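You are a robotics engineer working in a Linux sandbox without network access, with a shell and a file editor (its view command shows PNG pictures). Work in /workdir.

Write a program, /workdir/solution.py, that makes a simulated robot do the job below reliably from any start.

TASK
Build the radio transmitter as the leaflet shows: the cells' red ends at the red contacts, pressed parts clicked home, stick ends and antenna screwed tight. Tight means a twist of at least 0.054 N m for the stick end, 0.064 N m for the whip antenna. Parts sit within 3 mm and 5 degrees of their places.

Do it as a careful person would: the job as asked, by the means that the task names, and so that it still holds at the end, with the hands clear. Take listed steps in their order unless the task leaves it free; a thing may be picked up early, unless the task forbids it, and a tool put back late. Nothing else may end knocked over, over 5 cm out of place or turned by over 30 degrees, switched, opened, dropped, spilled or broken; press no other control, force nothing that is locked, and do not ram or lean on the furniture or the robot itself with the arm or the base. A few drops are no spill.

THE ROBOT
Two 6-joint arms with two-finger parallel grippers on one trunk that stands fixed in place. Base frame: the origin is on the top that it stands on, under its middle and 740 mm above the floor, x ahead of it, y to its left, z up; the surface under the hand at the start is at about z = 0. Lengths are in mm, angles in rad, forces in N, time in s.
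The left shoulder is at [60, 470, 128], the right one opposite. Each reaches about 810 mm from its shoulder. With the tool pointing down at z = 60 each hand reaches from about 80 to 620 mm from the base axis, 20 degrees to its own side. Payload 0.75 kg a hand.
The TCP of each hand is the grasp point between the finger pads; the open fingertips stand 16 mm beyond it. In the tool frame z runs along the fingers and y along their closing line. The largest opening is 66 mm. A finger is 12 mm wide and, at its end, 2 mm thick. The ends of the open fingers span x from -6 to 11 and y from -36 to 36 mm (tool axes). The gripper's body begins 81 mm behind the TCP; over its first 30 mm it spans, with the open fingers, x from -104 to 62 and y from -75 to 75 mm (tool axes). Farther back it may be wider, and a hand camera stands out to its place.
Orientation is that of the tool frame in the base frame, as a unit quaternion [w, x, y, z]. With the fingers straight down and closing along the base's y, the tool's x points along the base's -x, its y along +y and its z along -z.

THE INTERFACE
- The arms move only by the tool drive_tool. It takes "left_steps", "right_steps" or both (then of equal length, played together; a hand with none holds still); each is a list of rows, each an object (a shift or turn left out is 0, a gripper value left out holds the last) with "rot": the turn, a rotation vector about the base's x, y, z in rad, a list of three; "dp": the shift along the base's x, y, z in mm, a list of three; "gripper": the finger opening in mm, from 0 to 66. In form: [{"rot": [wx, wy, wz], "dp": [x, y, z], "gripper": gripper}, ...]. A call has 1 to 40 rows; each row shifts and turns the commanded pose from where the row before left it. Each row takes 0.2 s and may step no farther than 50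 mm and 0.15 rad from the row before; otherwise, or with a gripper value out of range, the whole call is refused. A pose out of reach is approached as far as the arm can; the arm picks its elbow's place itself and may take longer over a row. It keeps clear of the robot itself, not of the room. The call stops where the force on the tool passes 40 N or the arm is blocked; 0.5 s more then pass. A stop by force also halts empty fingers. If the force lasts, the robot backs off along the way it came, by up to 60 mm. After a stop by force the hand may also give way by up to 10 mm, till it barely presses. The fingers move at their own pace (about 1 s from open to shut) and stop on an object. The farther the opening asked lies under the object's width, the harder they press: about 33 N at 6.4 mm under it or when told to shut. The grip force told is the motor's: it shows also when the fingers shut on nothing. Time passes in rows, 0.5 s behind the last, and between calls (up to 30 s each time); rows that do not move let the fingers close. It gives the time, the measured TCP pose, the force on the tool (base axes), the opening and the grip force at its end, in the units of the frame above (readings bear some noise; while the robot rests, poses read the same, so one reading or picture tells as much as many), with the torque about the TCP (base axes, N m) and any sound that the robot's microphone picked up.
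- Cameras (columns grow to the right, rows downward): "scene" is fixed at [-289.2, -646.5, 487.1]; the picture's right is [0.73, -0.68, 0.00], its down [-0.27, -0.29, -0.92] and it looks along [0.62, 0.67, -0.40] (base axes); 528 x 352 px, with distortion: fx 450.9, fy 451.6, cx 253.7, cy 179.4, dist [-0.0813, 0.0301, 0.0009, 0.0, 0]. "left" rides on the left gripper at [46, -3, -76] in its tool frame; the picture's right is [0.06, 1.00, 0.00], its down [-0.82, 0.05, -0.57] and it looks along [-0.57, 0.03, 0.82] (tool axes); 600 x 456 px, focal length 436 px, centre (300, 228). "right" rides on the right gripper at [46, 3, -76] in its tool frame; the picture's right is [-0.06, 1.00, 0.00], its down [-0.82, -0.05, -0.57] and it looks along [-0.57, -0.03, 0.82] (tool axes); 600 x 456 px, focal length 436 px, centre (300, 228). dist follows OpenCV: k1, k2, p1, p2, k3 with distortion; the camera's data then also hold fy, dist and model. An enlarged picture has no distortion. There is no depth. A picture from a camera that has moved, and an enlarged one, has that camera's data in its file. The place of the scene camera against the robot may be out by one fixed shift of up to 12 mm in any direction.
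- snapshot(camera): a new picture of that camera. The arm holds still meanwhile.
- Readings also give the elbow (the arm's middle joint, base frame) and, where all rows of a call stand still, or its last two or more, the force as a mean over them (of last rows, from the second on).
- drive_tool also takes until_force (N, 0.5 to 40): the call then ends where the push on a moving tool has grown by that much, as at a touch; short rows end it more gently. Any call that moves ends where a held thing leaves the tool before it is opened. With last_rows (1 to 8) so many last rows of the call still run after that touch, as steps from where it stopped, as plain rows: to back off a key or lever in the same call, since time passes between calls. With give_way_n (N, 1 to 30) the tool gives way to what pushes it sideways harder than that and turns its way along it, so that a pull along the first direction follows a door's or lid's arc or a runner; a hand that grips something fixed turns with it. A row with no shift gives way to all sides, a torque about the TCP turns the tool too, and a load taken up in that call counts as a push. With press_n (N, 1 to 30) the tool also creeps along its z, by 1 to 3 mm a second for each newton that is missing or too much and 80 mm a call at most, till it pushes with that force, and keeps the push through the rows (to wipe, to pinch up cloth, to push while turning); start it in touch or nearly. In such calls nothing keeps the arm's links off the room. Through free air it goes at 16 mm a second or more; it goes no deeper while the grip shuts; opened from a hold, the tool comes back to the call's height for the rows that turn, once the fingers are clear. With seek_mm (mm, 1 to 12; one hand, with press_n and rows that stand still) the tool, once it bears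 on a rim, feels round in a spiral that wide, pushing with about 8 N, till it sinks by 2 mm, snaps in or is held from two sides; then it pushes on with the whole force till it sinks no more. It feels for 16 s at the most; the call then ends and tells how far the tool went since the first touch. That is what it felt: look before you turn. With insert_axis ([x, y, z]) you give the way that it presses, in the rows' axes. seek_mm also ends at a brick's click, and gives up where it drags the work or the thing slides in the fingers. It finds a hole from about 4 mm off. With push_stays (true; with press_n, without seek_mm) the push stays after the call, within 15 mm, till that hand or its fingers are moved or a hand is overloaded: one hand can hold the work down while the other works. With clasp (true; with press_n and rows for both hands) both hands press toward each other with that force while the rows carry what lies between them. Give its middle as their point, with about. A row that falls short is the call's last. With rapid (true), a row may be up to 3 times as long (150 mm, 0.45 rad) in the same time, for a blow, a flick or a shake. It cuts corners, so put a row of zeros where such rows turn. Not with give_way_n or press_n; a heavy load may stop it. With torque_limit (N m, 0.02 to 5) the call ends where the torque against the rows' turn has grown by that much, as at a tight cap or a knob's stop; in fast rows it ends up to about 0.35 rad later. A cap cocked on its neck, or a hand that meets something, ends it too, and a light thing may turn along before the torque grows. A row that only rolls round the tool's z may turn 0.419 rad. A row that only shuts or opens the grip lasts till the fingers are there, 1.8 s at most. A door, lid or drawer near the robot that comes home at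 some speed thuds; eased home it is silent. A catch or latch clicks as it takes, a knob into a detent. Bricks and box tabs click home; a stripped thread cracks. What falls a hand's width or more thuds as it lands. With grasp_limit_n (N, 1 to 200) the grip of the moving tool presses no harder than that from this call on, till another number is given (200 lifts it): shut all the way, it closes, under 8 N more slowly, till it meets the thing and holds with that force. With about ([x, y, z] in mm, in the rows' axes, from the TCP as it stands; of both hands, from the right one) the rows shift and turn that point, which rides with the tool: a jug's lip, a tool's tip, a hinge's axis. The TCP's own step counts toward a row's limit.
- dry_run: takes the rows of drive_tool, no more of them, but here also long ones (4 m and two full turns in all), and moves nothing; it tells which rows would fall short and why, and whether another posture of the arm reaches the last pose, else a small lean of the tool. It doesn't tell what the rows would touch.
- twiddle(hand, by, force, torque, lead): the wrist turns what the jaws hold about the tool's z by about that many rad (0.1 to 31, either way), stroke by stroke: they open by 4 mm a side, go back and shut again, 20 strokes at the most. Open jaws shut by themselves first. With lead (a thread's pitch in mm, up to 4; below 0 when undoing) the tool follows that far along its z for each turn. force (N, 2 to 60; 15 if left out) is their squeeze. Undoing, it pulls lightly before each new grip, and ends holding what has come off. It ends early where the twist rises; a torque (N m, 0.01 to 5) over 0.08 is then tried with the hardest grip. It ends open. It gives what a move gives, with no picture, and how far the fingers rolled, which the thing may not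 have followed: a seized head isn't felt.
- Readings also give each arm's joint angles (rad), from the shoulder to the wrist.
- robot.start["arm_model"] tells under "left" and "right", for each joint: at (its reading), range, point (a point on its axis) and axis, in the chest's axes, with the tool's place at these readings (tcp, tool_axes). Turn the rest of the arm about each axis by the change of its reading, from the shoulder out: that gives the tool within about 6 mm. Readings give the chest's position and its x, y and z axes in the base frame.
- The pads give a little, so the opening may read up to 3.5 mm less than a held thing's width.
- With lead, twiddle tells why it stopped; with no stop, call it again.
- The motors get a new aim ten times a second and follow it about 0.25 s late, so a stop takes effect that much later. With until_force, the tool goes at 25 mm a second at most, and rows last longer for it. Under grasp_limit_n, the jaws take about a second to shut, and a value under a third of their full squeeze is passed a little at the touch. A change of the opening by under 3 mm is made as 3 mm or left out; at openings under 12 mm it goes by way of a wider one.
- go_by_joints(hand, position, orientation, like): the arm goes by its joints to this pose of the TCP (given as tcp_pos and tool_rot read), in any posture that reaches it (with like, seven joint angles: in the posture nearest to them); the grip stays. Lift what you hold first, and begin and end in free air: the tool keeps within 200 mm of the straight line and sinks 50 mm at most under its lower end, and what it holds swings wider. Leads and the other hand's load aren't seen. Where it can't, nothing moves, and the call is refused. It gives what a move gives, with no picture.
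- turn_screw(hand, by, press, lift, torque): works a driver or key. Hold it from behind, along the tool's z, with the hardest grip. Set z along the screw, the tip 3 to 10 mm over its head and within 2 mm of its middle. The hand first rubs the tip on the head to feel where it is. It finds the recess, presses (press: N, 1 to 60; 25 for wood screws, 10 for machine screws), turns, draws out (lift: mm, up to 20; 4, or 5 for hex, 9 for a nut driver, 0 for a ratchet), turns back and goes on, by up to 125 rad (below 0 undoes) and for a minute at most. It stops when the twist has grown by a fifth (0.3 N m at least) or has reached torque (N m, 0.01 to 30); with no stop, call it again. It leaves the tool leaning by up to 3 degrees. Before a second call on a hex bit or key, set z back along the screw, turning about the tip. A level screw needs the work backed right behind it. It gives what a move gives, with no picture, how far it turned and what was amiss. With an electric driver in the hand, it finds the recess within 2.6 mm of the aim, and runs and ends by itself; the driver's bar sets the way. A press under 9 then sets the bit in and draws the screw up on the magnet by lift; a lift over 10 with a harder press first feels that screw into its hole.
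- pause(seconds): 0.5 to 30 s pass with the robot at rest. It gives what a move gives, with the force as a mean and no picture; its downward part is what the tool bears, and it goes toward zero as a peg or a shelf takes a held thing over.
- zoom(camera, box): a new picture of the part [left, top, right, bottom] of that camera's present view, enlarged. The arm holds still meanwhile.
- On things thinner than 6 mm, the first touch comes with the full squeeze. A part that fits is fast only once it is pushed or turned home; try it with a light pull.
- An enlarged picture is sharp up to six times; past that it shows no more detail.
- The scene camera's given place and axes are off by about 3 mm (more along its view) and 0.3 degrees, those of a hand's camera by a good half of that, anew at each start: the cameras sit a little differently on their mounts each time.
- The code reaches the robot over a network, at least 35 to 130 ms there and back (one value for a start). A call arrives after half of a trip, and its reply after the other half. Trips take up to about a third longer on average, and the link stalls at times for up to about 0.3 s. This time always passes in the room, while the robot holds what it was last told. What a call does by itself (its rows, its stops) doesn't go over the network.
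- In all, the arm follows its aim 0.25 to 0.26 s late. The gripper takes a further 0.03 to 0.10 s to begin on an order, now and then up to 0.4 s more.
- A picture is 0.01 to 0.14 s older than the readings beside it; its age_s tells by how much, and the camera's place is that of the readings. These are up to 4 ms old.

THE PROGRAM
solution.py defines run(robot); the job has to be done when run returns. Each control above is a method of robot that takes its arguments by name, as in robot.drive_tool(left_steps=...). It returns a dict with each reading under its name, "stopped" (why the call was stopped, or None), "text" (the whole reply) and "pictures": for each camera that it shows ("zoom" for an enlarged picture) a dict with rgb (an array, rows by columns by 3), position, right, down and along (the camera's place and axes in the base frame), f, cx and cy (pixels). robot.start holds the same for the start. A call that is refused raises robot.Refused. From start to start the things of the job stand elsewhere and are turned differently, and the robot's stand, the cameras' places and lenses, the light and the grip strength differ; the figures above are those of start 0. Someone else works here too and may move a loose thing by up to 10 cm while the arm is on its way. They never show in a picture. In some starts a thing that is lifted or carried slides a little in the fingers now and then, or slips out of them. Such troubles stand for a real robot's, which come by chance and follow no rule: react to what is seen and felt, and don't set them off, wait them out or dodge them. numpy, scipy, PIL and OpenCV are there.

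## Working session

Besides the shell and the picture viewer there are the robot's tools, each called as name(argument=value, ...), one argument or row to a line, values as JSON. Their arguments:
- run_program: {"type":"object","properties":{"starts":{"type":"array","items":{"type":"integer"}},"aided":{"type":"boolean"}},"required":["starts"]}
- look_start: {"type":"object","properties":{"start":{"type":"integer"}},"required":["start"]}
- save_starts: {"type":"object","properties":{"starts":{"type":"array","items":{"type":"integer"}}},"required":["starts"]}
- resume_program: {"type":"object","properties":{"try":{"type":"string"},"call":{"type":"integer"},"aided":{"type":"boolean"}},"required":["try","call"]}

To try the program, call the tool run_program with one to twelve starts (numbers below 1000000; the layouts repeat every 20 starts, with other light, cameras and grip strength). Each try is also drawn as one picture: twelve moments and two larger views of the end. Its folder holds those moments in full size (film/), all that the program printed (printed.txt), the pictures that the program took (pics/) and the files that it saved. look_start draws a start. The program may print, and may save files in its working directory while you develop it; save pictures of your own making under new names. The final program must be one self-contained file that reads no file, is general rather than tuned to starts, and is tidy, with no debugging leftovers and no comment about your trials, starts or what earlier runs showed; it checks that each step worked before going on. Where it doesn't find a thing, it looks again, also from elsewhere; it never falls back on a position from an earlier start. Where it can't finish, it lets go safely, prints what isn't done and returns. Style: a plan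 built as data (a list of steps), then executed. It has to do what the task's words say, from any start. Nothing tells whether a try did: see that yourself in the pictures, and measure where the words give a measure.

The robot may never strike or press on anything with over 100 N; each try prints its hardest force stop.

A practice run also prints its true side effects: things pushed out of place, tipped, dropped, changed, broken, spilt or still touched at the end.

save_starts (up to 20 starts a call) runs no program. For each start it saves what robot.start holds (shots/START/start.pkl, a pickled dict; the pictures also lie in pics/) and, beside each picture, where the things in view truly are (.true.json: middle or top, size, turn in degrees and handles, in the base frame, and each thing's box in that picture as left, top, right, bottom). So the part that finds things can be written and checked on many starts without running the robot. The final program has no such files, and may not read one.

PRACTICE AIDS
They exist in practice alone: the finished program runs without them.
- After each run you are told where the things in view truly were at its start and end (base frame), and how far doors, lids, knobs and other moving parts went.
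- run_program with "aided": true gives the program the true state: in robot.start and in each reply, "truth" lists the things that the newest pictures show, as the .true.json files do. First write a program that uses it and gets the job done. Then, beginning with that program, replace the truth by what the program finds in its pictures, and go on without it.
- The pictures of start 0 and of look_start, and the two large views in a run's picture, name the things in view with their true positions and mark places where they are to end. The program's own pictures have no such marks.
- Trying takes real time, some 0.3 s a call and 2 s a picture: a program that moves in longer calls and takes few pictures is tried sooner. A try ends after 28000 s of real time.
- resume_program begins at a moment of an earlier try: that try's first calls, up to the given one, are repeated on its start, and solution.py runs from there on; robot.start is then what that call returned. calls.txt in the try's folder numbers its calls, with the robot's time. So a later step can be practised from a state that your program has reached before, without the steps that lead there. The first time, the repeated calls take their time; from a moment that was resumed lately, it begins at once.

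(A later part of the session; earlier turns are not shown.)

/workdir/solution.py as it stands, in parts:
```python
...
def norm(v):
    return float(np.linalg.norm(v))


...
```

```bash
cd /workdir; cat dev/find.py dev/parts.py dev/devtools.py
```

```text
from arm import *

# ---------------------------------------------------------------- finding things


class View:
    """A hand camera's picture, with the place it was taken from and what stands in its way."""

    def __init__(self, arm, points=None):
        self.picture = arm.picture(points)
        self.arm, self.read, self.blinds = arm, arm.read, arm.blinds()
        self.data = arm.last  # dev
        VIEWS.append(0)  # dev

    @property
    def eye(self):
        return forward(self.arm.side, self.read + self.arm.bias) @ self.arm.mount

    def ground(self, height, pitch):
        """A grid on the table under what the picture shows at that height."""
        eye = self.eye
        drop = eye[2, 3] - height
        return ground_grid(eye[:3, 3] + eye[:3, 2] * drop / -eye[2, 2], 300 * drop / self.picture.f, pitch, 3)

    def colours(self, points, layer=None):
        """The colours at points in the room, and whether those are in sight."""
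        seen = apply(inv(self.eye), points)
        pixels = self.picture.project(seen)
        clear = np.all((pixels > 1) & (pixels < self.picture.size - 1), axis=-1) & (seen[..., 2] > 20)
        rays = self.picture.rays(pixels[clear])
        free = np.ones(len(rays), bool)
        for solids, at in self.blinds:
            free &= first_hits(solids, at, rays)[0] < 0
        clear[clear] = free
        return self.picture.colours(pixels, layer), clear

    def fit(self, solids, guess, doubt, hold, spacing=7.0, blinds=()):
        """Fits a shape that the weights `hold` (room axes) tie to the guess."""
        back = inv(self.eye)
        found = fit_shape(solids, back @ guess, [self.picture], doubt, (back @ guess, in_axes(hold, back)),
                          self.blinds + [(others, back @ at) for others, at in blinds], spacing)
        found.place, found.hold = self.eye @ found.at, loosen(in_axes(found.weights, self.eye), 0.4, 0.2)
        return found

    def painted(self, solids, place):
        """Whether the picture has a shape's colours where the shape would be."""
        at = inv(self.eye) @ place
        corners = self.picture.project(apply(at, np.vstack([s.points for s in solids])))
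        pixels = np.dstack(np.meshgrid(*np.linspace(corners.min(0), corners.max(0), 40).T)).reshape(-1, 2)
        hits = first_hits(solids, at, self.picture.rays(pixels))[0]
        paints = np.array([s.paint.split()[0] for s in solids])[hits[hits >= 0]]
        colours = self.picture.colours(pixels[None, hits >= 0])[0]
        hues = {hue: tone(hue, colours) for hue in HUES}
        shares = [np.mean(hues[paint][paints == paint] > 0.3) if paint in HUES
                  else np.mean(np.max(list(hues.values()), axis=0)[paints == paint] < 0.6)
                  for paint in set(paints) if np.mean(paints == paint) > 0.1]
        note("   painted", np.array(shares))  # dev
        return min(shares) > 0.3


def ground_grid(centre, half, pitch, z):
    x, y = np.meshgrid(*(c + pitch * np.arange(-int(half / pitch), int(half / pitch) + 1) for c in centre[:2]))
    return np.dstack([x, y, np.full_like(x, z)])


def stencil(solids, rest):
    """A resting shape seen from above, a pixel to the mm: each paint's mask and height, and the shape's surround."""
    corners = apply(rest, np.vstack([s.points for s in solids]))
    grid = ground_grid((0, 0), np.linalg.norm(corners[:, :2], axis=1).max() + 8, 1.0, 0.0)
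    rays = grid.reshape(-1, 3) - 5000 * Z
    hits, depths = first_hits(solids, pose(-5000 * Z) @ rest, rays / np.linalg.norm(rays, axis=1, keepdims=True))
    paints = np.array([s.paint.split()[0] for s in solids] + ["none"])[hits].reshape(grid.shape[:2])
    window = cv2.dilate(np.uint8(paints != "none"), cv2.getStructuringElement(cv2.MORPH_ELLIPSE, (13, 13))) > 0
    masks = {p: paints == p for p in np.unique(paints) if p not in ("none", "blind", "grey")}
    masks = {p: m for p, m in masks.items() if m.sum() > 0.025 * window.sum()}
    return masks, {p: 5000 - float(np.median(depths[m.ravel()])) for p, m in masks.items()}, window


def spots(views, solids, rest, period, count=4):
    """Where a shape lying as `rest` may be in the views: (score, pose), the best first.

    period: the turn after which the shape looks the same, 0 if it is round.
    """
    masks, heights, window = stencil(solids, rest)
    pitch = 3.0 if len(window) > 150 else 1.5
    middle, size = (len(window) - 1) / 2, int(len(window) / pitch) // 2 * 2 + 1
    yaws = np.arange(0, period - 0.01, math.radians(10 if len(window) > 55 else 22.5)) if period else [0.0]
    shares = {p: m.sum() ** 0.5 / sum(other.sum() ** 0.5 for other in masks.values()) for p, m in masks.items()}
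    stamps = {}
    for paint, mask in masks.items():
        rim = blur(mask, 1.0) - blur(mask, 2 * pitch)
        stamps[paint] = blur(mask / mask.sum() - (window & ~mask) / (window & ~mask).sum(), 1.0), rim / np.abs(rim).sum()
    kernels = []
    for yaw in yaws:
        turn = pitch * rot(-Z * yaw)[:2, :2]
        warp = np.c_[turn, middle - turn @ [size // 2, size // 2]]
        kernels.append({p: [cv2.warpAffine(s, warp, (size, size), flags=cv2.WARP_INVERSE_MAP | cv2.INTER_LINEAR) * pitch ** 2
                            for s in pair] for p, pair in stamps.items()})
    found = []
    for view in views:
        eye = view.eye
        grid = view.ground(min(heights.values()), pitch)
        clear = view.colours(grid + min(heights.values()) * Z)[1]
        if clear.sum() < 100:
            continue
        scores = np.zeros((len(yaws),) + clear.shape)
        for paint, height in heights.items():
            layer = np.float32(tone(paint, view.picture.rgb))
            tones = view.picture.colours(view.picture.project(apply(inv(eye), grid + height * Z)), layer)
            tones = np.float32(np.where(clear, tones, np.median(tones[clear])))
            rims = np.tanh((tones - blur(tones, 2.0)) / 0.04) * clear
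            for score, kernel in zip(scores, kernels):
                area, rim = kernel[paint]
                score += shares[paint] * (np.tanh(cv2.filter2D(tones, -1, area) / 0.3) + cv2.filter2D(rims, -1, rim)) / 2
        found += peaks(scores * clear, grid, yaws, rest)
    return best_apart(found, count)


def peaks(scores, grid, yaws, rest):
    best = scores.max(0)
    return [(float(best[row, column]), flat(*grid[row, column], yaws[scores[:, row, column].argmax()]) @ rest)
            for row, column in np.argwhere((best >= cv2.dilate(best, np.ones((11, 11)))) & (best > 0.08))]


def best_apart(found, count):
    kept = []
    for spot in sorted(found, key=lambda s: -s[0]):
        if len(kept) < count and all(norm(spot[1][:2, 3] - other[1][:2, 3]) > 12 for other in kept):
            kept.append(spot)
    return kept


def edge_run(light, pitch):
    """The run of the edges in a grid of brightness: complex, at twice their normal's angle, near 1 where they are plain."""
    slope = np.gradient(light, axis=1) + 1j * np.gradient(light, axis=0)
    return slope ** 2 / (np.abs(slope) ** 2 + (0.022 * pitch + 3 * np.median(np.abs(slope))) ** 2)


def holed(view, face, radius):
    """Whether a round hole in a plain face shows near the pose `face`, whose z stands out of that face."""
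    light = np.log(view.colours(apply(face, ground_grid((0, 0), 15, 0.2, 0.0)), view.picture.raw)[0].mean(-1) + 12)
    run, points = edge_run(blur(light, 1.0), 0.2), ground_grid((0, 0), 6, 0.2, 0.0)[..., :2] @ (1, 1j)
    rim, plain = np.exp(-8 * (np.abs(points) - radius) ** 2), np.float32(np.abs(np.abs(points) - radius - 1.6) < 0.6)
    stamp = rim / rim.sum() * np.exp(2j * np.angle(points))
    score = cv2.filter2D(run.real, -1, stamp.real) + cv2.filter2D(run.imag, -1, stamp.imag) \
        - cv2.filter2D(np.abs(run), -1, plain / plain.sum())
    note("   holed", float(score[30:-30, 30:-30].max()))  # dev
    return float(score[30:-30, 30:-30].max()) > 0.23


def fluted(view, place):
    """How plainly the side of an upright stick end shows its stripes."""
    angles, heights = np.meshgrid(heading((inv(place) @ view.eye)[:3, 3]) + np.linspace(-0.9, 0.9, 110), np.linspace(3, 16, 40))
    side = np.dstack([6 * np.cos(angles), 6 * np.sin(angles), heights])
    light = view.colours(apply(place, side), view.picture.raw)[0].mean(-1)
    ripple = light - cv2.GaussianBlur(light, (15, 1), 2.5)
    upper, lower = ripple[:20].mean(0), ripple[20:].mean(0)
    alike = np.convolve(upper * lower, np.ones(16), "valid") / (np.convolve(upper ** 2 + lower ** 2, np.ones(16), "valid") / 2 + 0.5)
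    return float(alike.mean())


def knurled_spots(views, lying, level, count):
    """Where a stick end may be. Steel has no colour, so it goes by the run of the edges: stripes, or a ring."""
    points = ground_grid((0, 0), 18, 1.0, 0.0)[..., :2] @ (1, 1j)
    yaws, stamps = np.arange(24 if lying else 1) * math.pi / 24, []
    for yaw in yaws:
        along, across = np.abs((points / np.exp(1j * yaw)).real), np.abs((points / np.exp(1j * yaw)).imag)
        if lying:
            zones = (-0.6, (along < 9) & (across < 5.5)), (0.4, np.exp(-(along - 10) ** 2) * (across < 5)), \
                (0.3, (along > 12) & (across < 6))
        else:
            zones = (1.1, np.exp(-2 * (np.abs(points) - 5.6) ** 2)),
        turn = np.exp(2j * (yaw if lying else np.angle(points)))
        stamps.append(turn * sum(weight * zone / zone.sum() for weight, zone in zones))
    found, height = [], level + (6 if lying else 20)
    for view in views:
        light = blur(np.log(view.picture.raw.mean(-1) + 12), 0.3 + 0.25 * view.picture.f / view.eye[2, 3])
        fine = view.ground(height, 0.5)
        light = view.picture.colours(view.picture.project(apply(inv(view.eye), fine + height * Z)), light)
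        run, clear = edge_run(light, 0.5), view.colours(fine[::2, ::2] + height * Z)[1]
        run = [blur(part, 0.8)[::2, ::2] * clear for part in (run.real, run.imag)]
        scores = np.array([cv2.filter2D(run[0], -1, s.real) + cv2.filter2D(run[1], -1, s.imag) for s in stamps])
        found += peaks(scores * clear, fine[::2, ::2], yaws, pose(level * Z))
    return best_apart(found, count)


def stripes(view, place):
    """Puts the place of a lying stick end right by its stripes, keeping its height. Gives it, and how striped it is."""
    grid = ground_grid((0, 0), 16, 0.1, 6.0)
    for stage in range(4):
        light = view.picture.colours(view.picture.project(apply(inv(view.eye) @ place, grid)), view.picture.raw).mean(-1)
        if stage % 2 == 0:
            slope = np.gradient(blur(light[100:-100, 100:-100], 1.5))
            place = place @ flat(0, 0, 0, np.angle(((slope[0] - 1j * slope[1]) ** 2).sum()) / 2)
            continue
        ripple = light - cv2.GaussianBlur(light, (1, 9), 1)
        profile = ripple[:, 100:-100].mean(1)
        row = np.convolve(np.minimum(np.abs(profile), 2.5), np.ones(127), "valid").argmax()
        ripple, profile = ripple[row:row + 127], profile[row:row + 127]
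        likeness = np.clip(profile @ ripple / (profile @ profile + 1e-6), 0, 0.6) / 0.6
        column = np.convolve(likeness, np.ones(191), "valid").argmax()
        place = place @ flat(*grid[row + 63, column + 95, :2])
        grid[..., 2] += np.sqrt(np.maximum(36 - grid[..., 1] ** 2, 0))
    inside = np.abs(np.arange(len(likeness)) - column - 95) <= 95
    covered = np.convolve(np.abs(profile) > 0.4, np.ones(7), "same") > 0
    in_sight = view.colours(apply(place, grid[120:201:20, 60:261:20]))[1]
    return place, float((likeness[inside].mean() - likeness[~inside].mean()) * covered.mean() * in_sight.mean()) ** 2
from find import *

# ---------------------------------------------------------------- the kit's parts


def pinch(point, turn):
    """The tool's pose that has the point between the fingertips."""
    return pose(point - turn @ (3, 0, 16), turn)


def laid(solids, axle, foot):
    """A round shape on its side, its open end toward x."""
    return [solid.moved(pose((foot, 0, axle), rot(-Y * math.pi / 2))) for solid in solids]


class Kind:
    """A sort of part.

    side: the arm on whose side it is laid out. period: the turn after which it is the same again (0: round).
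    grips: (the point between the fingertips, the width there, the azimuths that the hand may have).
    entry: how far above its place it meets its seat. rest: how it lies on a flat top.
    axle: the height of the axis that it rolls on; foot: how far along that axis its open end is. beyond: how far
    its middle should lie beyond the fingers, seen from the hand's camera, for the best view of it and of its seat.
    facing: the side of the case where that camera should be, if the part hides the case from elsewhere.
    """

    proof, likeness = 0.55, 1.0  # the share of its outline that proves it; the score it has among spots

    def __init__(self, name, solids, side, period, grips, entry, leans=(0, 0.25, -0.25), rest=np.eye(4), axle=0.0,
                 foot=0.0, beyond=0.0, facing=np.zeros(3)):
        self.name, self.solids, self.side, self.period, self.grips = name, solids, side, period, grips
        self.entry, self.leans, self.rest, self.axle, self.foot, self.beyond = entry, leans, rest, axle, foot, beyond
        self.facing, self.points = facing, cloud(solids)
        low, high = self.points.min(0), self.points.max(0)
        self.corners = np.array([(x, y, z) for x in (low[0], high[0]) for y in (low[1], high[1]) for z in (low[2], high[2])])
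        self.radius, self.height = float(np.linalg.norm(self.points[:, :2], axis=1).max()), high[2]

    def spots(self, views, count, level=0.0):
        return spots(views, self.solids, raised(self.rest, level), self.period, count)

    def fit(self, view, guess, doubt, hold):
        found = view.fit(self.solids, guess, doubt, hold)
        found.place = self.level(found.place)
        return found

    def grasps(self):
        """The TCP's poses in the part's frame, each with the width that the fingers meet."""
        for point, width, azimuths in self.grips:
            for turn in (grip_turn(azimuth, lean) for azimuth in azimuths for lean in self.leans):
                yield pinch(point, turn), width

    def box(self, place, border):
        """Points that frame the part at a place, with a border round it."""
        return np.vstack([apply(place, self.corners) + (x, y, 0) for x in (-border, border) for y in (-border, border)])

    def level(self, place):
        """The same place for a part that rolls on its axle, with its z as upright as can be."""
        if not self.axle:
            return place
        x = place[:3, 0]
        y = unit(np.cross(Z, x))
        return pose(apply(place, self.axle * Z) - self.axle * np.cross(x, y), np.c_[x, y, np.cross(x, y)])

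    def turns(self):
        return [flat(0, 0, 0, yaw) for yaw in np.arange(0, 6.28, self.period or math.pi / 8)]


class Knurled(Kind):
    """A stick end, upright or lying; it is found by its edges and stripes."""

    @property
    def proof(self):
        return 0.5 if self.axle else 0.3

    @property
    def likeness(self):
        return 0.5 if self.axle else 0.8

    def spots(self, views, count, level=0.0):
        return knurled_spots(views, bool(self.axle), level, count)

    def fit(self, view, guess, doubt, hold):
        if not self.axle:
            return super().fit(view, guess, doubt, hold)
        place, striped = stripes(view, guess)
        outlined = view.fit(self.solids, place, 1, spread((1, 1, 3), (0.5, 0.5, 2))).share
        found = Fit(inv(view.eye) @ place, math.sqrt(striped * outlined), 100, hold)
        found.place, found.hold = place, hold
        return found


class Part:
    """A part that has been found: its place in the room, and its pose in the hand while it is held."""

    def __init__(self, kind, place, hold):
        self.kind, self.solids, self.corners = kind, kind.solids, kind.corners
        self.place, self.hold, self.around = place, hold, np.zeros((0, 3))
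        self.in_hand = self.width = self.seat = None
        self.pinched = None  # the point of it that the fingertips shut on
        self.turned, self.stops, self.tight = 0.0, 0, False  # how its screwing has gone


ALONG, ACROSS, ROUND = (0, math.pi), (math.pi / 2, -math.pi / 2), np.arange(16) * math.pi / 8
CASE_FLOOR, CASE_SHELL = case_floor(), case_shell()
WALL_GRIPS = [((0, -64.5, 19), 3, ALONG), ((-28, 64.5, 19), 3, ALONG), ((28, 64.5, 19), 3, ALONG)]
BUTTON = (0, 20, 46)
BOSS_GRIPS = [((0, 3, 36), 24, ACROSS)]
CELL = Kind("cell", CELL, "right", 2 * math.pi, [((x, 0, 4), 17.7, ALONG) for x in range(-27, 28, 3)], 16,
            axle=9, beyond=6)
MODULE = Kind("radio module", MODULE, "left", math.pi, [((0, y, 7.5), 26.1, ACROSS) for y in (-9, 0, 9)]
              + [((x, 0, 9.5), 34.1, ALONG) for x in (-6, 0, 6)], 5)
RED, BLUE = (Kind(paint + " gimbal", gimbal_shape(paint), "right", math.pi / 2, [((0, 0, 11), 45.8, ALONG + ACROSS)], 8)
             for paint in ("red", "blue"))
PLATE = Kind("face plate", plate_shape(), "left", 2 * math.pi, [((0, 3, 6), 24, ACROSS)], 8, rest=pose(8 * Z), facing=Y)
SCREEN = Kind("screen", SCREEN, "left", math.pi, [((x, 0, 5.5), 29.8, ALONG) for x in range(-21, 22, 7)]
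              + [((0, 0, 5.5), 58, ACROSS)], 4)
KNOB = Kind("trim knob", KNOB, "right", 0, [((0, 0, 4), 17, ROUND)], 9)
STICK = Knurled("stick end", STICK, "right", 0, [((0, 0, 7), 12, ROUND)], 9, (0,))
ANTENNA = Kind("whip antenna", ANTENNA, "right", 0, [((0, 0, 3.5), 15.3, ROUND)], 8, (0,))
BORES = {STICK.name: 2.2, KNOB.name: 2.9}
UPTURNED = {kind: Kind(kind.name, [kind.solids[0].moved(pose(Z * kind.height, rot(X * math.pi)))], "right", 0, kind.grips, 0)
            for kind in (STICK, KNOB)}
LYING = {
    STICK: Knurled(STICK.name, laid([lathe([(5.95, 0.5), (5.95, 19.5)], "steel", sides=40)], 6, 10), "right", math.pi,
                   [((x, 0, 3), 12, ALONG) for x in (-5, 0, 5)] + [((0, y, 3), 20, ACROSS) for y in (-4.5, -2.5, 0, 2.5, 4.5)],
                   0, axle=6, foot=10),
    KNOB: Kind(KNOB.name, laid([lathe([(8.5, 0.3), (8.5, 14.7)], "yellow", sides=48)], 8.5, 7.5), "right", math.pi,
               [((0, 0, 4), 17, ALONG)] + [((0, y, 4), 15, ACROSS) for y in (-4, 0, 4)], 0, axle=8.5, foot=7.5),
    ANTENNA: Kind(ANTENNA.name, laid(ANTENNA.solids, 7.65, 25), "right", 2 * math.pi,
                  [((x, 0, 3.5), 11, ALONG) for x in (0, -10, -20)], 0, axle=7.65, foot=25),
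}
def save_overlay(view, solids, found, tag, n=[0]):  # dev
    if not LOG: return  # dev
    pic = view.picture; im = view.data["rgb"].copy(); n[0] += 1  # dev
    P, N, a, b = outline(solids, found.at, pic, view.blinds, 5)  # dev
    if len(P):  # dev
        px = pic.project(apply(found.at, P)); sh, st = match(pic, px, N, a, b, 2.5)  # dev
        for p, s, t in zip(px, sh, st): cv2.circle(im, (int(p[0]), int(p[1])), 1, (0, 255, 255) if (t > 0.05 and abs(s) < 1.0 + pic.f / 1500) else (255, 0, 255), -1)  # dev
    cv2.imwrite("o%03d_%s.jpg" % (n[0], tag), im[..., ::-1]); note("      pic", n[0])  # dev
class Counted:  # dev
    t = 0  # dev
    def __init__(s, robot): s.r, s.n, s.start, s.Refused, s.last = robot, 0, robot.start, robot.Refused, robot.start  # dev
    def __getattr__(s, name):  # dev
        def call(**k):  # dev
            s.n += 1; s.last = getattr(s.r, name)(**k); s.t = s.last.get("time", s.t)  # dev
            for side in "left", "right":  # dev
                rows = k.get(side + "_steps")  # dev
                if rows: print(s.n, "line", LOG[0].tell(), side, len(rows), "dp", sum(np.array(r.get("dp", (0, 0, 0.))) for r in rows), "rot", sum(np.array(r.get("rot", (0, 0, 0.))) for r in rows) * 57.3, {a: b for a, b in k.items() if "steps" not in a and a != "about"}, "->", s.last[side + "_tcp_pos"], s.last[side + "_contact_force"], s.last[side + "_joint angles"], s.t, file=open("rows.txt", "a"))  # dev
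            return s.last  # dev
        return call  # dev
def dump_state(b, tag, **more):  # dev
    if not LOG: return  # dev
    import io  # dev
    names = {id(v): k for k, v in globals().items() if isinstance(v, Kind)}; names[id(b.left.robot)] = "ROBOT"; names.update({id(v): "LY " + names[id(k)] for k, v in LYING.items()}); names.update({id(v): 'UP' for v in UPTURNED.values()})  # dev
    class P(pickle.Pickler):  # dev
        def persistent_id(s, o): return names.get(id(o)) or ("class " + o.__name__ if isinstance(o, type) and o.__name__ in globals() and o.__module__ == Kind.__module__ else None)  # dev
        def reducer_override(s, o):  # dev
            if type(o).__module__ == Kind.__module__ and not callable(o): return object.__new__, (type(o),), {k: v for k, v in o.__dict__.items() if k not in ("reply", "last", "data")}  # dev
            return NotImplemented  # dev
    keep = [(v, v.picture) for v in b.left.views+b.right.views]  # dev
    for v in b.left.views+b.right.views: v.picture = dict(rgb=np.uint8(v.picture.raw), f=v.picture.f, cx=v.picture.middle[0], cy=v.picture.middle[1])  # dev
    with open("state_%s.pkl" % tag, "wb") as f: P(f).dump((b, more))  # dev
    for v, p in keep: v.picture = p  # dev
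    note("STATE", tag, "call", b.left.robot.n)  # dev
def load_state(robot, path):  # dev
    class U(pickle.Unpickler):  # dev
        def persistent_load(s, k): return robot if k == "ROBOT" else LYING[globals()[k[3:]]] if k.startswith("LY ") else globals()[k.split()[-1]]  # dev
    b, more = U(open(path, "rb")).load()  # dev
    for v in b.left.views+b.right.views: v.data = v.picture; v.picture = Picture(v.picture)  # dev
    for a in b.arms: a.reply = robot.start  # dev
    b.forget()  # dev
    return b, more  # dev
```

```bash
cd /workdir; ls runs | tail -12; cat dev/S.sh; grep -n -E "TROUBLE" runs/052_*/log.txt; awk '/===== second cell/,/===== radio module/' runs/052_start100/log.txt | cut -c1-200 | head -150
```

```text
050_start89
051_start89
052_start100
052_start81
052_start82
052_start83
052_start86
052_start88
052_start90
052_start97
052_start98
052_start99
#!/bin/bash
# short summary of a run's log
for d in $(for n in "$@"; do ls -d /workdir/runs/$n*; done); do echo "## $d"; python3 - $d <<'P'
import re,sys
out=[]
for l in open(sys.argv[1]+'/log.txt'):
    l=re.sub(r'\s+',' ',l.replace('array','')).replace('[ ','[').replace(' ]',']').strip()
    w=l.split()
    if not w: continue
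    if l.startswith('====='): out.append('\n'+l[6:].replace('real ','r').replace('cpu ','c').replace('sim ','s')+':')
    elif w[0]=='TROUBLE': out.append('!!'+l[8:]+'!!')
    elif w[0]=='inspect':
        m=re.search(r'\] (-?[\d.]+) (\d+) \[([^]]*)\] \[([^]]*)\]$',l)
        out.append('I(%s @%s)'%(m[1],','.join(str(round(float(x))) for x in m[3].split())) if m else 'I(none)')
    elif w[0]=='choose': out.append('C(%s/%s)'%(w[1],w[-1]))
    elif w[0]=='hover': m=re.match(r'hover \[([^]]*)\] (\S+)',l); out.append('H(%s|%s)'%(m[1],m[2]))
    elif l.startswith('in hand'):
        v=[float(x) for x in re.search(r'\[([^]]*)\]',l)[1].split()]; big=max(map(abs,v[:3]))>2.2 or max(map(abs,v[3:]))>3
        out.append('h'+w[2]+(str(v) if big else ''))
    elif w[0]=='sight':
        m=re.findall(r'\[([^]]*)\]',l); s=max(map(float,m[0].split())); v=[float(x) for x in m[1].split()]
        if s<0.55 or max(map(abs,v[:2]))>2.5: out.append('s%.2f%s'%(s,v[:2]))
    elif w[0]=='pressed': out.append('P'+w[1]+('*' if 'snap' in l else ''))
    elif w[0]=='set' and w[1]!='down': v=[float(x) for x in re.search(r'\[([^]]*)\]',l)[1].split()]; out.append('set%s(%.1f,%.0f°)'%(w[1],sum(x*x for x in v[:3])**.5,sum(x*x for x in v[3:5])**.5))
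    elif w[0]=='tight?': out.append('T(%s %s)'%(w[1],w[3]))
    elif w[0] in('align','ends','lean','spot','side','holed') or l.startswith(('case ease','case goal','travel short')): out.append('{'+l[:70]+'}')
    elif w[0]=='SAID' and 'snap' not in l and 'as much as was asked' not in l: out.append('<'+l[5:110]+'>')
print(' '.join(out))
P
done
runs/052_start100/log.txt:161:TROUBLE second cell the cell doesn't click home
runs/052_start88/log.txt:108:TROUBLE second cell the cell has slid too far in the fingers
runs/052_start88/log.txt:391:TROUBLE screen the screen slipped out of the fingers
runs/052_start99/log.txt:149:TROUBLE radio module the radio module has moved
===== second cell real 230 cpu 15 sim 153.2 MB 294
STATE 4 call 127
candidates 0.0 [(np.float64(0.84), 9, array([ 176., -177.]))]
inspect cell 9 [ 176.38 -177.07    3.  ] [0.98 0.1  0.99 0.94 0.17 0.94] 0.99 105 [ 175.19 -175.49   -1.82] [-0.03  0.04 76.81]
      pic 10
   painted [1.   0.92]
choose 0.32 17.7 [-3.  0. 20.] [-1.  0.  0.] [1. 0. 0.] pick alone 0.29
hover [7. 7.] 0.99 142 [ 0.33  0.49  0.18  0.14 -0.03 -0.07] [ 175.52 -174.99   -1.63] [ 0.07 -0.08 76.74]
      pic 11
   down 15 [ 1.44  0.46 -0.18 -0.26  0.34 -0.52] [0.3 0.6 3. ] 0.0
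   down 5 [ 0.55  0.86 -0.12 -0.23  0.25 -0.65] [1.2 0.8 2.6] 0.0
   down 0 [ 0.14 -0.09 -0.42 -0.26  0.26 -0.64] [ 0.5 -0.1  4.7] 1.9
gripped 16.8 17.7 [ 0.8 -0.3  4. ]
in hand 0.75 91 [-0.29 -0.52 -0.79 -0.59 -1.64  0.09] [-3.45 -0.56 18.77] 16.8
      pic 12
sight [0.81] 283 [ 0.76 -0.15  0.26 -0.    0.04  0.09]
      pic 13
   down 36 [ 0.23  2.4   4.28  0.19  0.12 -0.04] [0.5 0.8 2.7] 0.0
   down 28 [-0.87 -0.18 -1.69  0.    0.1   0.05] [-0.2  3.1  1.3] 0.0
   down 22 [-0.41  0.82  1.12  0.15  0.03 -0.05] [0.6 1.3 2.8] 0.2
in hand 0.87 104 [ 1.35  0.16 -1.47 -0.02  0.87  0.28] [-2.11 -0.4  17.31] 16.8
      pic 14
sight [0.82] 314 [-0.19  0.07  0.02 -0.04  0.05 -0.02]
      pic 15
   aim [  0.82   0.63 -24.53   0.64   0.1    0.32]
   down 19.5 [ 1.    0.76  0.73 -0.25 -0.19 -0.16] [0.6 1.2 2.6] 0.0
   down 18.6 [ 0.3  -0.44 -1.6  -0.33  0.09 -0.09] [0.8 1.9 1.8] 0.0
   down 17.8 [ 0.2  -0.46 -1.07 -0.35  0.11 -0.08] [-0.8 -2.   0.6] 0.0
   down 15.5 [ 0.2  -0.47  1.14 -0.36  0.11 -0.08] [-0.5 -1.2  1.7] 0.0
   down 13.5 [ 0.58  0.1   0.88 -0.25  0.05 -0.14] [-1.2 -2.6  4.1] 1.5
   press 0.91 14.17 [298.34  17.81] [-2.6 -5.2  4.7] 16.8
   press 0.49 11.22 [298.24  17.34] [0.4 1.7 4.6] 16.8
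   press 1.05 10.51 [298.34  17.26] [-0.1 -3.5  4.8] 16.8
   press 1.06 8.49 [297.79  16.96] [ 0.8 -1.   5.1] 16.8
   press 1.34 7.39 [298.06  16.86] [ 0.2 -3.7  5.1] 16.8
   press 1.58 5.96 [297.95  16.82] [-1.4 -1.8  6.6] 16.8
   press 2.33 5.34 [298.12  16.98] [-0.8 -1.5  8.4] 16.8
   press 3.21 4.46 [298.2   16.88] [-4.3 -7.9  7.1] 16.8
   press 4.69 4.48 [298.2   16.96] [-4.3 -8.5  9.5] 16.8
   press 6.43 4.46 [298.18  16.83] [-0.2 -1.5 14.5] 16.8
   press 8.19 4.46 [298.18  16.83] [ 0.8  1.1 17.8] 16.8
   press 9.9 4.4 [298.21  16.92] [-2.9 -8.9 16.7] 16.8
   press 11.62 4.36 [298.16  17.09] [ 0.4 -0.4 22.4] 16.8
   press 12.84 3.63 [298.05  16.93] [-2.9 -9.1 18.5] 16.8
   press 14.34 3.56 [298.06  16.96] [-3.4 -9.1 21.7] 16.8
   press 15.39 2.58 [298.07  17.24] [ -4.9 -11.   20.5] 16.8
   press 15.53 0.67 [297.74  17.47] [-1.8 -4.7 21.6] 16.8
   press 16.5 0.46 [297.79  17.57] [ 0.3 -0.8 25.8] 16.5
   press 14.31 -5.02 [297.5   17.41] [-2.1 -6.7 18.5] 14.2
pressed -5.02 []
   press 2.26 0.0 [297.32  17.44] [0.2 0.7 7.7] 14.2
   press 4.06 0.02 [297.34  17.48] [-0.2 -2.5  9.1] 14.2
   press 5.93 0.16 [297.37  17.52] [-0.8 -3.3  9.7] 14.2
   press 7.63 0.06 [297.34  17.37] [ 2.   4.2 15.6] 14.2
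   press 9.32 -0.03 [297.41  17.5 ] [ 1.2  0.9 15.8] 14.2
   press 11.13 0.06 [297.41  17.51] [-3.8 -8.4 14.9] 14.2
   press 12.99 0.19 [297.4   17.47] [ 1.6  0.9 20. ] 14.2
   press 14.76 0.19 [297.4   17.47] [ 0.2 -1.8 19.5] 14.2
   press 16.54 0.19 [297.4   17.47] [-3.3 -7.  19.9] 14.2
   press 18.29 0.16 [297.35  17.29] [ 0.6  0.9 26.2] 14.2
   press 19.99 0.06 [297.41  17.51] [-3.7 -9.1 23.8] 14.2
   press 21.82 0.17 [297.4  17.4] [ 1.4  3.  28.4] 14.2
   press 23.51 0.06 [297.41  17.51] [-1.8 -4.1 30. ] 14.2
   press 25.33 0.17 [297.4  17.4] [ 2.   3.4 34.4] 14.2
   press 27.12 0.19 [297.49  17.37] [-1.  -1.9 34.8] 14.2
   press 28.9 0.21 [297.44  17.4 ] [-1.9 -6.1 34.2] 14.2
   press 30.69 0.22 [297.52  17.46] [ -5.5 -12.1  35.9] 14.2
   press 32.48 0.24 [297.54  17.5 ] [ -6.9 -15.5  35.2] 14.2
   SAID right stopped in row 2 (right hand): the force on the tool passed its limit at 40 N (the readings are from after the stop); the commanded pose is now the me
TROUBLE second cell the cell doesn't click home
case? right 0.46 0.78 311 [259.75 -22.3   -0.18] 90.17
case? right 0.45 0.79 327 [259.6  -22.19  -0.3 ] 90.17
candidates 12.0 [(np.float64(0.78), 9, array([295.,  18.])), (np.float64(0.69), 9, array([295.,  -1.]))]
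inspect cell 9 [295.01  18.17  15.  ] [0.66 0.49 0.68 0.74 0.57 0.74] 0.74 94 [297.48  19.92  19.58] [ 7.27 -7.25 89.94]
      pic 16
   painted [0.95 0.96]
choose 0.38 17.7 [ 3. -0. 20.] [1. 0. 0.] [1. 0. 0.] pick alone 0.35
hover [6.6 7. ] 0.76 124 [-0.23  0.44 -0.73 -0.09 -0.   -0.03] [297.25  20.36  18.85] [ 7.2  -7.18 89.91]
      pic 17
   down 15 [-0.69  0.17  0.32 -0.15  0.19 -0.13] [0.6 0.2 3.2] 0.4
   down 5 [-0.79 -0.36 -0.16 -0.17  0.16 -0.26] [0.5 0.3 2.6] 0.0
   down 0 [-0.32 -0.29  0.45 -0.28  0.19 -0.26] [-0.9 -1.3  1.9] 0.0
gripped 16.8 17.7 [-1.2 -3.7  3.4]
in hand 0.62 107 [ 0.69 -0.18  0.42 -0.05  0.1  -0.72] [-1.99 -0.11 20.92] 16.8
      pic 18
sight [0.71] 243 [-2.16 -3.75 -1.24 -0.19 -0.12 -0.17]
      pic 19
   down 36 [-1.02 -0.32  0.88 -0.41  0.08  0.09] [ 0.4 -0.2  2.7] 0.1
   down 28 [-0.84  0.19  0.24 -0.42  0.05  0.12] [-0.3  0.8  2.8] 0.2
   down 22 [-0.86 -0.05  0.17 -0.43  0.05  0.11] [-0.1  1.3  2.3] 0.0
in hand 0.59 106 [-0.09 -0.37  0.25 -0.09  0.01  0.72] [-2.08 -0.48 21.17] 16.8
      pic 20
sight [0.86] 271 [0.01 0.21 0.74 0.18 0.12 0.1 ]
      pic 21
   aim [  0.87   0.48 -20.84   0.49   0.11   0.72]
   down 19.5 [-1.6  -0.69 -1.4  -0.88 -0.04 -0.69] [-2.2 -4.4  1.7] 0.0
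   down 18.6 [-1.31  0.06 -2.57 -1.    0.02 -0.68] [ -4.5 -11.8  -0.9] 0.0
   down 17.8 [ 0.83 -0.75 -1.78 -1.01  0.01 -0.68] [-5.  -9.2 -0.2] 0.0
   down 17.2 [ 1.04  0.31 -0.67 -1.05  0.04 -0.66] [ -5.4 -11.8  -0.5] 0.0
   down 16.7 [ 1.13  0.3  -0.17 -1.04  0.03 -0.67] [-1.5 -4.1  0.7] 0.0
   down 15.5 [ 1.02  0.26  0.12 -1.    0.02 -0.66] [1.9 3.4 1.5] 0.0
   down 13.5 [ 1.12  0.45  0.83 -0.87 -0.05 -0.66] [2.3 2.8 2.9] 0.3
   press 0.0 12.29 [296.84  18.5 ] [1.4 3.9 1.8] 16.8
   press 0.94 12.13 [296.92  18.75] [1.5 2.  2.2] 16.8
   press 1.22 10.13 [295.79  18.07] [-3.3 -6.6  0.6] 16.8
   press 2.07 9.67 [295.71  18.27] [-0.9 -3.5  0.7] 16.8
   press 2.89 8.62 [295.82  18.13] [1.6 3.  5.1] 16.8
   press 3.85 7.96 [295.87  18.  ] [1.  2.6 7.7] 16.8
   press 4.81 7.15 [295.84  18.17] [ 0.3 -1.7  8.3] 16.8
   press 6.3 7.15 [295.84  18.17] [-1.  -3.5  8.7] 16.8
   press 6.13 4.41 [295.79  17.9 ] [-1.8 -4.6  7.1] 16.8
   SAID right heard: snap
   press 5.99 2.7 [295.76  18.18] [ 1.7  5.2 10.2] 16.8
pressed 2.7 ['snap']
sight [0.85] 341 [ 0.15 -0.31  0.05  0.06  0.1  -0.2 ]
      pic 22
set 0.89 179 [ 0.17  0.27  0.56 -0.33 -1.75 -0.82]
      pic 23
===== radio module real 413 cpu 24 sim 262.5 MB 300
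```

```bash
cd /workdir; awk '/===== second cell/,/===== radio module/' runs/052_start88/log.txt | cut -c1-260 | head -70; dev/S.sh 052 | cut -c1-420 | grep -E "^##|!!|<" 
```

```text
===== second cell real 231 cpu 15 sim 158.9 MB 294
STATE 4 call 127
candidates 0.0 [(np.float64(0.77), 9, array([ 109., -267.]))]
inspect cell 9 [ 109.09 -266.78    3.  ] [0.98 0.14 0.95 0.92 0.15 0.93] 0.98 110 [ 104.94 -266.78   -1.97] [-0.05  0.05 88.8 ]
      pic 10
   painted [1.   0.89]
choose 0.12 17.7 [-0.87 -0.   18.76] [0.97 0.   0.25] [1. 0. 0.] pick alone 0.12
hover [7. 7.] 0.97 135 [ 0.21 -0.16  0.2  -0.4   0.01  0.06] [ 105.15 -266.94   -1.77] [-0.36  0.37 88.86]
      pic 11
   down 15 [ 0.81  1.73  0.14 -0.   -0.14 -0.2 ] [1.2 0.7 3.1] 0.7
   SAID right right hand out of reach, approached as far as the arm can: row 1 (row 1: the arm would meet the robot's body; short by 4.0 mm and 0.0 rad)
   down 5 [ 0.09  0.17  3.01 -0.24 -0.21 -0.17] [1.1 0.7 2.6] 0.2
   SAID right right hand out of reach, approached as far as the arm can: row 1 (row 1: the arm would meet the robot's body; short by 7.0 mm and 0.0 rad)
   down 0 [-0.39  0.54  7.73 -0.22 -0.16 -0.23] [ 0.7 -0.3  4. ] 1.6
gripped 16.8 17.7 [ 0.1 -1.3  7.2]
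in hand 0.77 104 [ 1.27 -0.28 -0.1  -0.21 -0.74 -0.3 ] [-4.81 -0.34 25.69] 16.5
      pic 12
sight [0.64 0.65] 314 [-0.    0.39  0.04  0.14 -0.02  0.  ]
      pic 13
TROUBLE second cell the cell has slid too far in the fingers
spot 0.68 [ 384. -432.    0.]
   down 14 [-3.46 -1.06 -2.69  0.1   0.69 -0.24] [-5.   0.2  1.1] 0.0
   down 9 [-0.23 -1.26 -1.39  0.07  0.83 -0.21] [-4.6  0.   1.4] 0.0
   SAID right stopped in row 10 (right hand): the force on the tool changed by as much as was asked; the commanded pose now lies on the row's line, as far along as 
set down [ 3.45 -1.48 -1.76  0.1   0.64 -0.2 ] [-4.  -0.1 -1.3] stopped in row 10 (right hand): the force on the tool changed by as much as was asked; the commanded pose now lies on the row's line, as far along as the tool got
case? right 0.49 0.83 344 [276.43 -19.87   0.06] 169.61
candidates 0.0 [(np.float64(0.87), 9, array([ 388., -434.]))]
inspect cell 9 [ 387.56 -433.7     3.  ] [1.   0.13 1.   0.94 0.15 0.94] 1.0 115 [ 386.39 -433.85   -1.6 ] [-0.04  0.05 89.18]
      pic 14
   painted [0.98 0.96]
choose 0.31 17.7 [-0.87 -0.   18.76] [0.97 0.   0.25] [1. 0. 0.] pick alone 0.36
hover [7. 7.] 0.99 137 [-0.16 -0.32  0.36 -0.41  0.01  0.02] [ 386.23 -434.17   -1.24] [-0.36  0.37 89.2 ]
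      pic 15
   down 15 [ 0.28 -0.56  1.17  0.15  0.31 -0.43] [1.3 0.4 3. ] 0.0
   down 5 [-0.06 -1.46  0.33 -0.11  0.38 -0.51] [ 1.6 -0.9  3. ] 0.0
   down 0 [ 0.11  0.25 -0.61 -0.08  0.33 -0.67] [0.6 0.4 2.7] 0.0
gripped 16.8 17.7 [ 1.5 -0.1  3.7]
in hand 0.77 96 [ 0.73 -0.25  0.25 -0.49  0.07  0.01] [-3.15 -0.15 17.99] 16.5
      pic 16
sight [0.74] 294 [-0.28 -0.17 -0.29  0.15 -0.02 -0.08]
      pic 17
   down 36 [ 2.83 -0.12  1.89  0.24 -0.22 -0.34] [0.8 0.  2.4] 0.0
   down 28 [-1.04 -0.76 -1.4   0.08 -0.26 -0.44] [1.  1.7 2.3] 0.0
   down 22 [-0.52 -0.36  0.42 -0.01 -0.25 -0.49] [-0.8 -0.7  2. ] 0.0
in hand 0.73 90 [ 0.63  0.15 -0.88 -0.04  1.01  0.13] [-2.52 -0.   17.11] 16.5
      pic 18
sight [0.68] 292 [ 0.12  0.24 -0.02  0.11 -0.01 -0.  ]
      pic 19
   aim [  0.69   0.39 -22.93  -0.05  -0.81   0.66]
   down 19.5 [-0.84  0.05  0.31  0.05  0.9  -0.49] [-0.6 -1.7  1.6] 0.0
   down 18.6 [-0.46 -0.44 -0.08 -0.07  0.96 -0.44] [-2.5 -4.1  1.9] 0.0
   down 17.8 [-0.23 -0.61 -1.16 -0.22  1.02 -0.48] [-4.2 -9.6  0.1] 0.0
   down 17.2 [-0.22 -0.43 -2.   -0.31  1.06 -0.47] [ -5.4 -10.2   0.2] 0.0
   down 15.5 [ 0.35  0.04  0.34 -0.19  1.   -0.5 ] [ -5.3 -10.8   0.4] 0.0
   down 13.5 [ 0.36  1.06  1.78 -0.07  0.95 -0.48] [-2.1 -3.4  1.6] 0.0
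   press 0.0 13.59 [244.06  26.32] [-1.6 -3.1  0.8] 16.8
   press 0.16 12.32 [244.08  26.58] [-1.5 -3.8  0.9] 16.8
   press 0.32 10.9 [244.21  27.27] [1.  2.5 2.3] 16.8
   press 0.83 10.0 [244.23  27.6 ] [1.2 1.7 3.2] 16.8
   press 1.9 9.62 [244.26  27.83] [0.  0.3 3.1] 16.8
   press 1.81 7.18 [243.75  27.03] [0.4 0.  3.5] 16.8
   press 2.13 6.14 [243.62  26.77] [ -3.9 -10.4   4.9] 16.8
   press 3.17 5.86 [243.65  26.85] [-2.1 -6.   6.2] 16.8
   press 4.3 5.17 [243.5   26.36] [0.9 1.1 7.6] 16.8
   press 3.63 1.98 [243.55  25.77] [-4.2 -8.8  6.8] 16.8
   press 4.29 1.45 [243.59  25.93] [-1.6 -2.9  9.1] 16.8
   press 5.7 1.36 [243.65  25.74] [-1.8 -3.9 10.1] 16.8
   SAID right heard: snap
   press 6.22 -0.33 [243.47  25.76] [-3.5 -7.5 10. ] 16.8
pressed -0.33 ['snap']
## /workdir/runs/052_start100
second cell r230 c15 s153.2 MB 294: I(0.99 @175,-175,-2) C(0.32/0.29) H(7. 7.|0.99) h0.75 h0.87 P-5.02 <right stopped in row 2 (right hand): the force on the tool passed its limit at 40 N (the readings are fro> !!second cell the cell doesn't click home!! I(0.74 @297,20,20) C(0.38/0.35) H(6.6 7.|0.76) h0.62 s0.71[-2.16, -3.75] h0.59 P2.7* set0.89(0.6,2°) 
second stick end r1222 c63 s775.5 MB 339: I(0.96 @331,-181,3) {holed -0.05} {side 0.7 0.86 [331.35 -181.54 4.22] [-0.05 0.15 1.53]} C(0.31/0.36) H(7. 7.|0.74) h0.79 h0.73 P1.36 set0.66(1.0,0°) <right stopped in row 3 (right hand): the torque grew by the amount asked; the commanded pose is now the m> <right stopped in row 2 (right hand): the torque grew by the amount asked; the commanded pose is now the m> set0.71(0.7
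whip antenna r1433 c71 s904.4 MB 339: I(0.96 @400,-342,1) C(0.3/0.35) H(7. 7.|0.92) h0.89 h0.83 P2.65 set0.92(0.8,0°) <right stopped in row 4 (right hand): the torque grew by the amount asked; the commanded pose is now the m> <right stopped in row 3 (right hand): the torque grew by the amount asked; the commanded pose is now the m> set0.85(0.7,0°) 
## /workdir/runs/052_start81
first stick end r920 c58 s669.8 MB 340: I(0.97 @293,-177,3) {holed -0.02} {side 0.74 0.87 [294.11 -177.2 4.81] [0.12 -0.11 -2.08]} C(0.43/0.36) H(7. 7.|0.71) h0.75 h0.72 P0.94 set0.71(1.2,0°) <right stopped in row 6 (right hand): the torque grew by the amount asked; the commanded pose is now the m> <right stopped in row 3 (right hand): the torque grew by the amount asked; the commanded pose is now the m> set0.74(0.6,
whip antenna r1398 c75 s995.3 MB 340: I(0.96 @357,-341,1) C(0.42/0.36) H(7. 7.|0.93) h0.98 h0.91 P2.3 set0.92(0.9,1°) <right stopped in row 5 (right hand): the torque grew by the amount asked; the commanded pose is now the m> <right stopped in row 3 (right hand): the torque grew by the amount asked; the commanded pose is now the m> set0.87(1.1,0°) 
## /workdir/runs/052_start82
whip antenna r1423 c66 s910.7 MB 339: I(0.91 @363,-345,2) C(0.43/0.35) H(7. 7.|0.94) h0.98 h0.89 P1.64 set0.94(0.7,1°) <right stopped in row 7 (right hand): the torque grew by the amount asked; the commanded pose is now the m> <right stopped in row 2 (right hand): the torque grew by the amount asked; the commanded pose is now the m> set0.9(1.1,0°) 
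## /workdir/runs/052_start83
second stick end r1154 c60 s732.4 MB 339: I(0.9 @299,-220,5) {holed -0.05} {side 0.7 0.94 [299.68 -220.13 5.54] [-0.08 -0.06 -0.3]} C(0.29/0.36) H(7. 7.|0.63) h0.7 h0.7 P-0.47 set0.73(1.1,0°) <right stopped in row 4 (right hand): the torque grew by the amount asked; the commanded pose is now the m> <right stopped in row 8 (right hand): the torque grew by the amount asked; the commanded pose is now the m> set0.74(0.6,
whip antenna r1367 c67 s854.1 MB 339: I(0.96 @367,-334,2) C(0.41/0.34) H(7. 7.|0.97) h0.99 h0.89 P1.99 set0.97(0.7,1°) <right stopped in row 5 (right hand): the torque grew by the amount asked; the commanded pose is now the m> <right stopped in row 3 (right hand): the torque grew by the amount asked; the commanded pose is now the m> set0.88(1.0,0°) 
## /workdir/runs/052_start86
whip antenna r1339 c72 s921.7 MB 340: I(0.9 @368,-318,1) C(0.4/0.33) H(7. 7.|0.94) h1.0[-0.25, -0.22, -2.21, -0.04, 0.58, -0.2] h0.91 P2.26 set0.97(0.8,1°) <right stopped in row 7 (right hand): the torque grew by the amount asked; the commanded pose is now the m> <right stopped in row 3 (right hand): the torque grew by the amount asked; the commanded pose is now the m> set0.93(1.0,0°) 
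## /workdir/runs/052_start88
second cell r231 c15 s158.9 MB 294: I(0.98 @105,-267,-2) C(0.12/0.12) H(7. 7.|0.97) <right right hand out of reach, approached as far as the arm can: row 1 (row 1: the arm would meet the rob> <right right hand out of reach, approached as far as the arm can: row 1 (row 1: the arm would meet the rob> h0.77 !!second cell the cell has slid too far in the fingers!! {spot 0.68 [384. -432. 0.]} I(1.0 @386,-434,-2) C(0.31/0.
screen r678 c46 s455.4 MB 339: I(1.0 @203,317,5) C(0.42/0.34) H(4. 4.|0.99) <left stopped in row 10 (left hand): the held thing left the tool; the commanded pose is now the measured > !!screen the screen slipped out of the fingers!! I(0.87 @286,15,35) C(0.43/0.36) H(4. 4.|0.82) h0.98 h0.95 P-1.15* set0.83(0.4,2°) 
whip antenna r1408 c77 s953.1 MB 339: I(0.92 @366,-330,1) C(0.41/0.35) H(7. 7.|0.96) h0.8 h0.82 P0.97 set0.86(0.7,1°) <right stopped in row 5 (right hand): the torque grew by the amount asked; the commanded pose is now the m> <right stopped in row 3 (right hand): the torque grew by the amount asked; the commanded pose is now the m> set0.9(1.1,0°) 
## /workdir/runs/052_start90
first stick end r960 c62 s678.3 MB 342: I(1.0 @252,-217,4) {holed -0.04} {side 0.71 0.84 [252.4 -217.45 4.86] [-0. -0.16 -0.93]} C(0.37/0.36) H(7. 7.|0.74) h0.74 h0.81 P1.04 set0.66(0.8,0°) <right stopped in row 4 (right hand): the torque grew by the amount asked; the commanded pose is now the m> <right stopped in row 3 (right hand): the torque grew by the amount asked; the commanded pose is now the m> set0.73(0.4,0°
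## /workdir/runs/052_start97
whip antenna r1299 c67 s869.2 MB 339: I(0.93 @368,-331,1) C(0.4/0.33) H(7. 7.|0.78) h0.74 h0.93 P2.4 set0.94(0.7,1°) <right stopped in row 5 (right hand): the torque grew by the amount asked; the commanded pose is now the m> <right stopped in row 2 (right hand): the torque grew by the amount asked; the commanded pose is now the m> set0.92(1.1,0°) 
## /workdir/runs/052_start98
second stick end r1113 c57 s706.6 MB 338: I(0.96 @309,-161,4) {holed -0.04} {side 0.68 0.96 [309.57 -161.75 4.88] [-0.1 -0.07 -1.7]} C(0.31/0.36) H(7. 7.|0.7) h0.85 h0.85 P1.19 set0.7(0.9,1°) <right stopped in row 6 (right hand): the torque grew by the amount asked; the commanded pose is now the m> <right stopped in row 3 (right hand): the torque grew by the amount asked; the commanded pose is now the m> set0.76(0.6,
## /workdir/runs/052_start99
radio module r268 c19 s187.7 MB 294: I(0.72 @257,192,4) C(0.36/0.36) H(7. 7.|0.17) !!radio module the radio module has moved!! I(1.0 @246,164,4) C(0.36/0.36) H(5.7 7.|0.96) h0.93 h1.0 P-2.0* set0.78(0.5,2°) 
whip antenna r1341 c72 s915.4 MB 339: I(0.98 @430,-342,2) C(0.34/0.26) H(7. 7.|0.8) h0.87 h0.83 P1.89 set0.88(0.6,1°) <right stopped in row 9 (right hand): the torque grew by the amount asked; the commanded pose is now the m> <right stopped in row 2 (right hand): the torque grew by the amount asked; the commanded pose is now the m> set0.97(1.0,0°) 
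```

```bash
cd /workdir; python3 - <<'P'
import glob,re
for f in sorted(glob.glob('runs/0[3-5]*/log.txt')):
    L=open(f).read().splitlines(); step=''
    for i,l in enumerate(L):
        if l.startswith('====='): step=l[6:22]
        if l.startswith('pressed') and 'snap' not in l and i+1<len(L) and L[i+1].lstrip().startswith(('press ','SAID')):
            j=i+1
            while j<len(L) and L[j].lstrip().startswith(('press ','SAID')): j+=1
            seg=L[i+1:j]
            print(f[5:18],step,'|',l,'|',L[i-1].strip()[:70],'| 2nd:',len(seg),'SNAP' if any('snap' in s for s in seg) else '-', 'STOP' if any('limit' in s for s in seg) else '', '|',L[j][:50])
P
ls runs/052_start100 | head -30; python3 -c "import pyflakes" ; python3 -c "import pycodestyle"; python3 --version
```

```text
037_start69/l radio module rea | pressed -4.12 [] | press 21.82 -4.12 [261.53 -37.66] [-9.1 14.1 26.1] 33.0 | 2nd: 11 SNAP  | sight [0.74] 457 [ 0.66 -0.59  0.16 -0.02 -0.05  0
040_start60/l first cell real  | pressed -6.91 [] | press 18.68 -6.91 [297.63 -63.31] [-2.1 -4.  22.7] 14.2 | 2nd: 13 -  | TROUBLE first cell the cell doesn't click home
044_start68/l face plate real  | pressed 4.72 [] | press 8.39 4.72 [251.31 -21.93] [-2.3  3.7 10.3] 23.0 | 2nd: 1 -  | travel short left None [-1.94 -0.81  0.78  0.    0
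044_start77/l screen real 521  | pressed 0.47 [] | press 28.29 0.47 [246.    12.98] [-0.8 -1.4 38.3] 57.0 | 2nd: 14 -  | TROUBLE screen the screen doesn't click home
052_start100/ second cell real | pressed -5.02 [] | press 14.31 -5.02 [297.5   17.41] [-2.1 -6.7 18.5] 14.2 | 2nd: 19 - STOP | TROUBLE second cell the cell doesn't click home
c034.png
c042.png
c059.png
c074.png
c082.png
c091.png
c099.png
c108.png
c116.png
c124.png
c128.png
c132.png
c147.png
c162.png
calls.txt
film
film.png
log.txt
o001_hover.jpg
o002_inspect.jpg
o003_hover.jpg
o004_hand.jpg
o005_case.jpg
o006_hand.jpg
o007_case.jpg
o008_case.jpg
o009_set.jpg
o010_inspect.jpg
o011_hover.jpg
o012_hand.jpg
Python 3.13.15Traceback (most recent call last):
  File "<string>", line 1, in <module>
    import pyflakes
ModuleNotFoundError: No module named 'pyflakes'
Traceback (most recent call last):
  File "<string>", line 1, in <module>
    import pycodestyle
ModuleNotFoundError: No module named 'pycodestyle'
```

```bash
cd /workdir; python3 - <<'P'
import glob,re,collections,numpy as np
D=collections.defaultdict(list)
for f in sorted(glob.glob('runs/0[4-5]*/log.txt')):
    L=open(f).read().splitlines(); step=''; top=0; topz=0; lag=0
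    for i,l in enumerate(L):
        if l.startswith('====='): step=l[6:].split(' real')[0]
        if l.lstrip().startswith('press '):
            v=np.array([float(x) for x in re.findall(r'\[([^]]*)\]',l)[1].split()]); top=max(top,np.linalg.norm(v)); topz=max(topz,v[2]); lag=max(lag,float(l.split()[1]))
        if l.startswith('pressed'):
            if 'snap' in l: D[step].append((top,topz,lag))
            top=topz=lag=0
for k,v in D.items():
    v=np.array(v); print(k,len(v),'norm',np.sort(v[:,0])[[len(v)//2,-3,-2,-1]].round(),'z',np.sort(v[:,1])[[len(v)//2,-3,-2,-1]].round(),'lag',np.sort(v[:,2])[[len(v)//2,-3,-2,-1]].round())
P
grep -c . runs/052_start100/calls.txt; awk 'length>120' solution.py | grep -v '# dev' | wc -l
```

```text
first cell 39 norm [12. 16. 17. 37.] z [ 9. 12. 12. 37.] lag [ 7. 13. 15. 33.]
second cell 39 norm [11. 16. 19. 39.] z [10. 12. 14. 36.] lag [ 7. 11. 12. 32.]
radio module 39 norm [18. 20. 21. 21.] z [17. 20. 20. 21.] lag [12. 16. 18. 19.]
face plate 39 norm [24. 27. 28. 28.] z [23. 26. 27. 27.] lag [19. 21. 22. 26.]
screen 39 norm [22. 31. 33. 36.] z [21. 30. 31. 36.] lag [15. 24. 25. 27.]
first trim knob 39 norm [16. 18. 18. 18.] z [16. 17. 17. 18.] lag [10. 14. 14. 14.]
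second trim knob 38 norm [16. 20. 20. 20.] z [16. 19. 20. 20.] lag [10. 14. 14. 15.]
890
36
```

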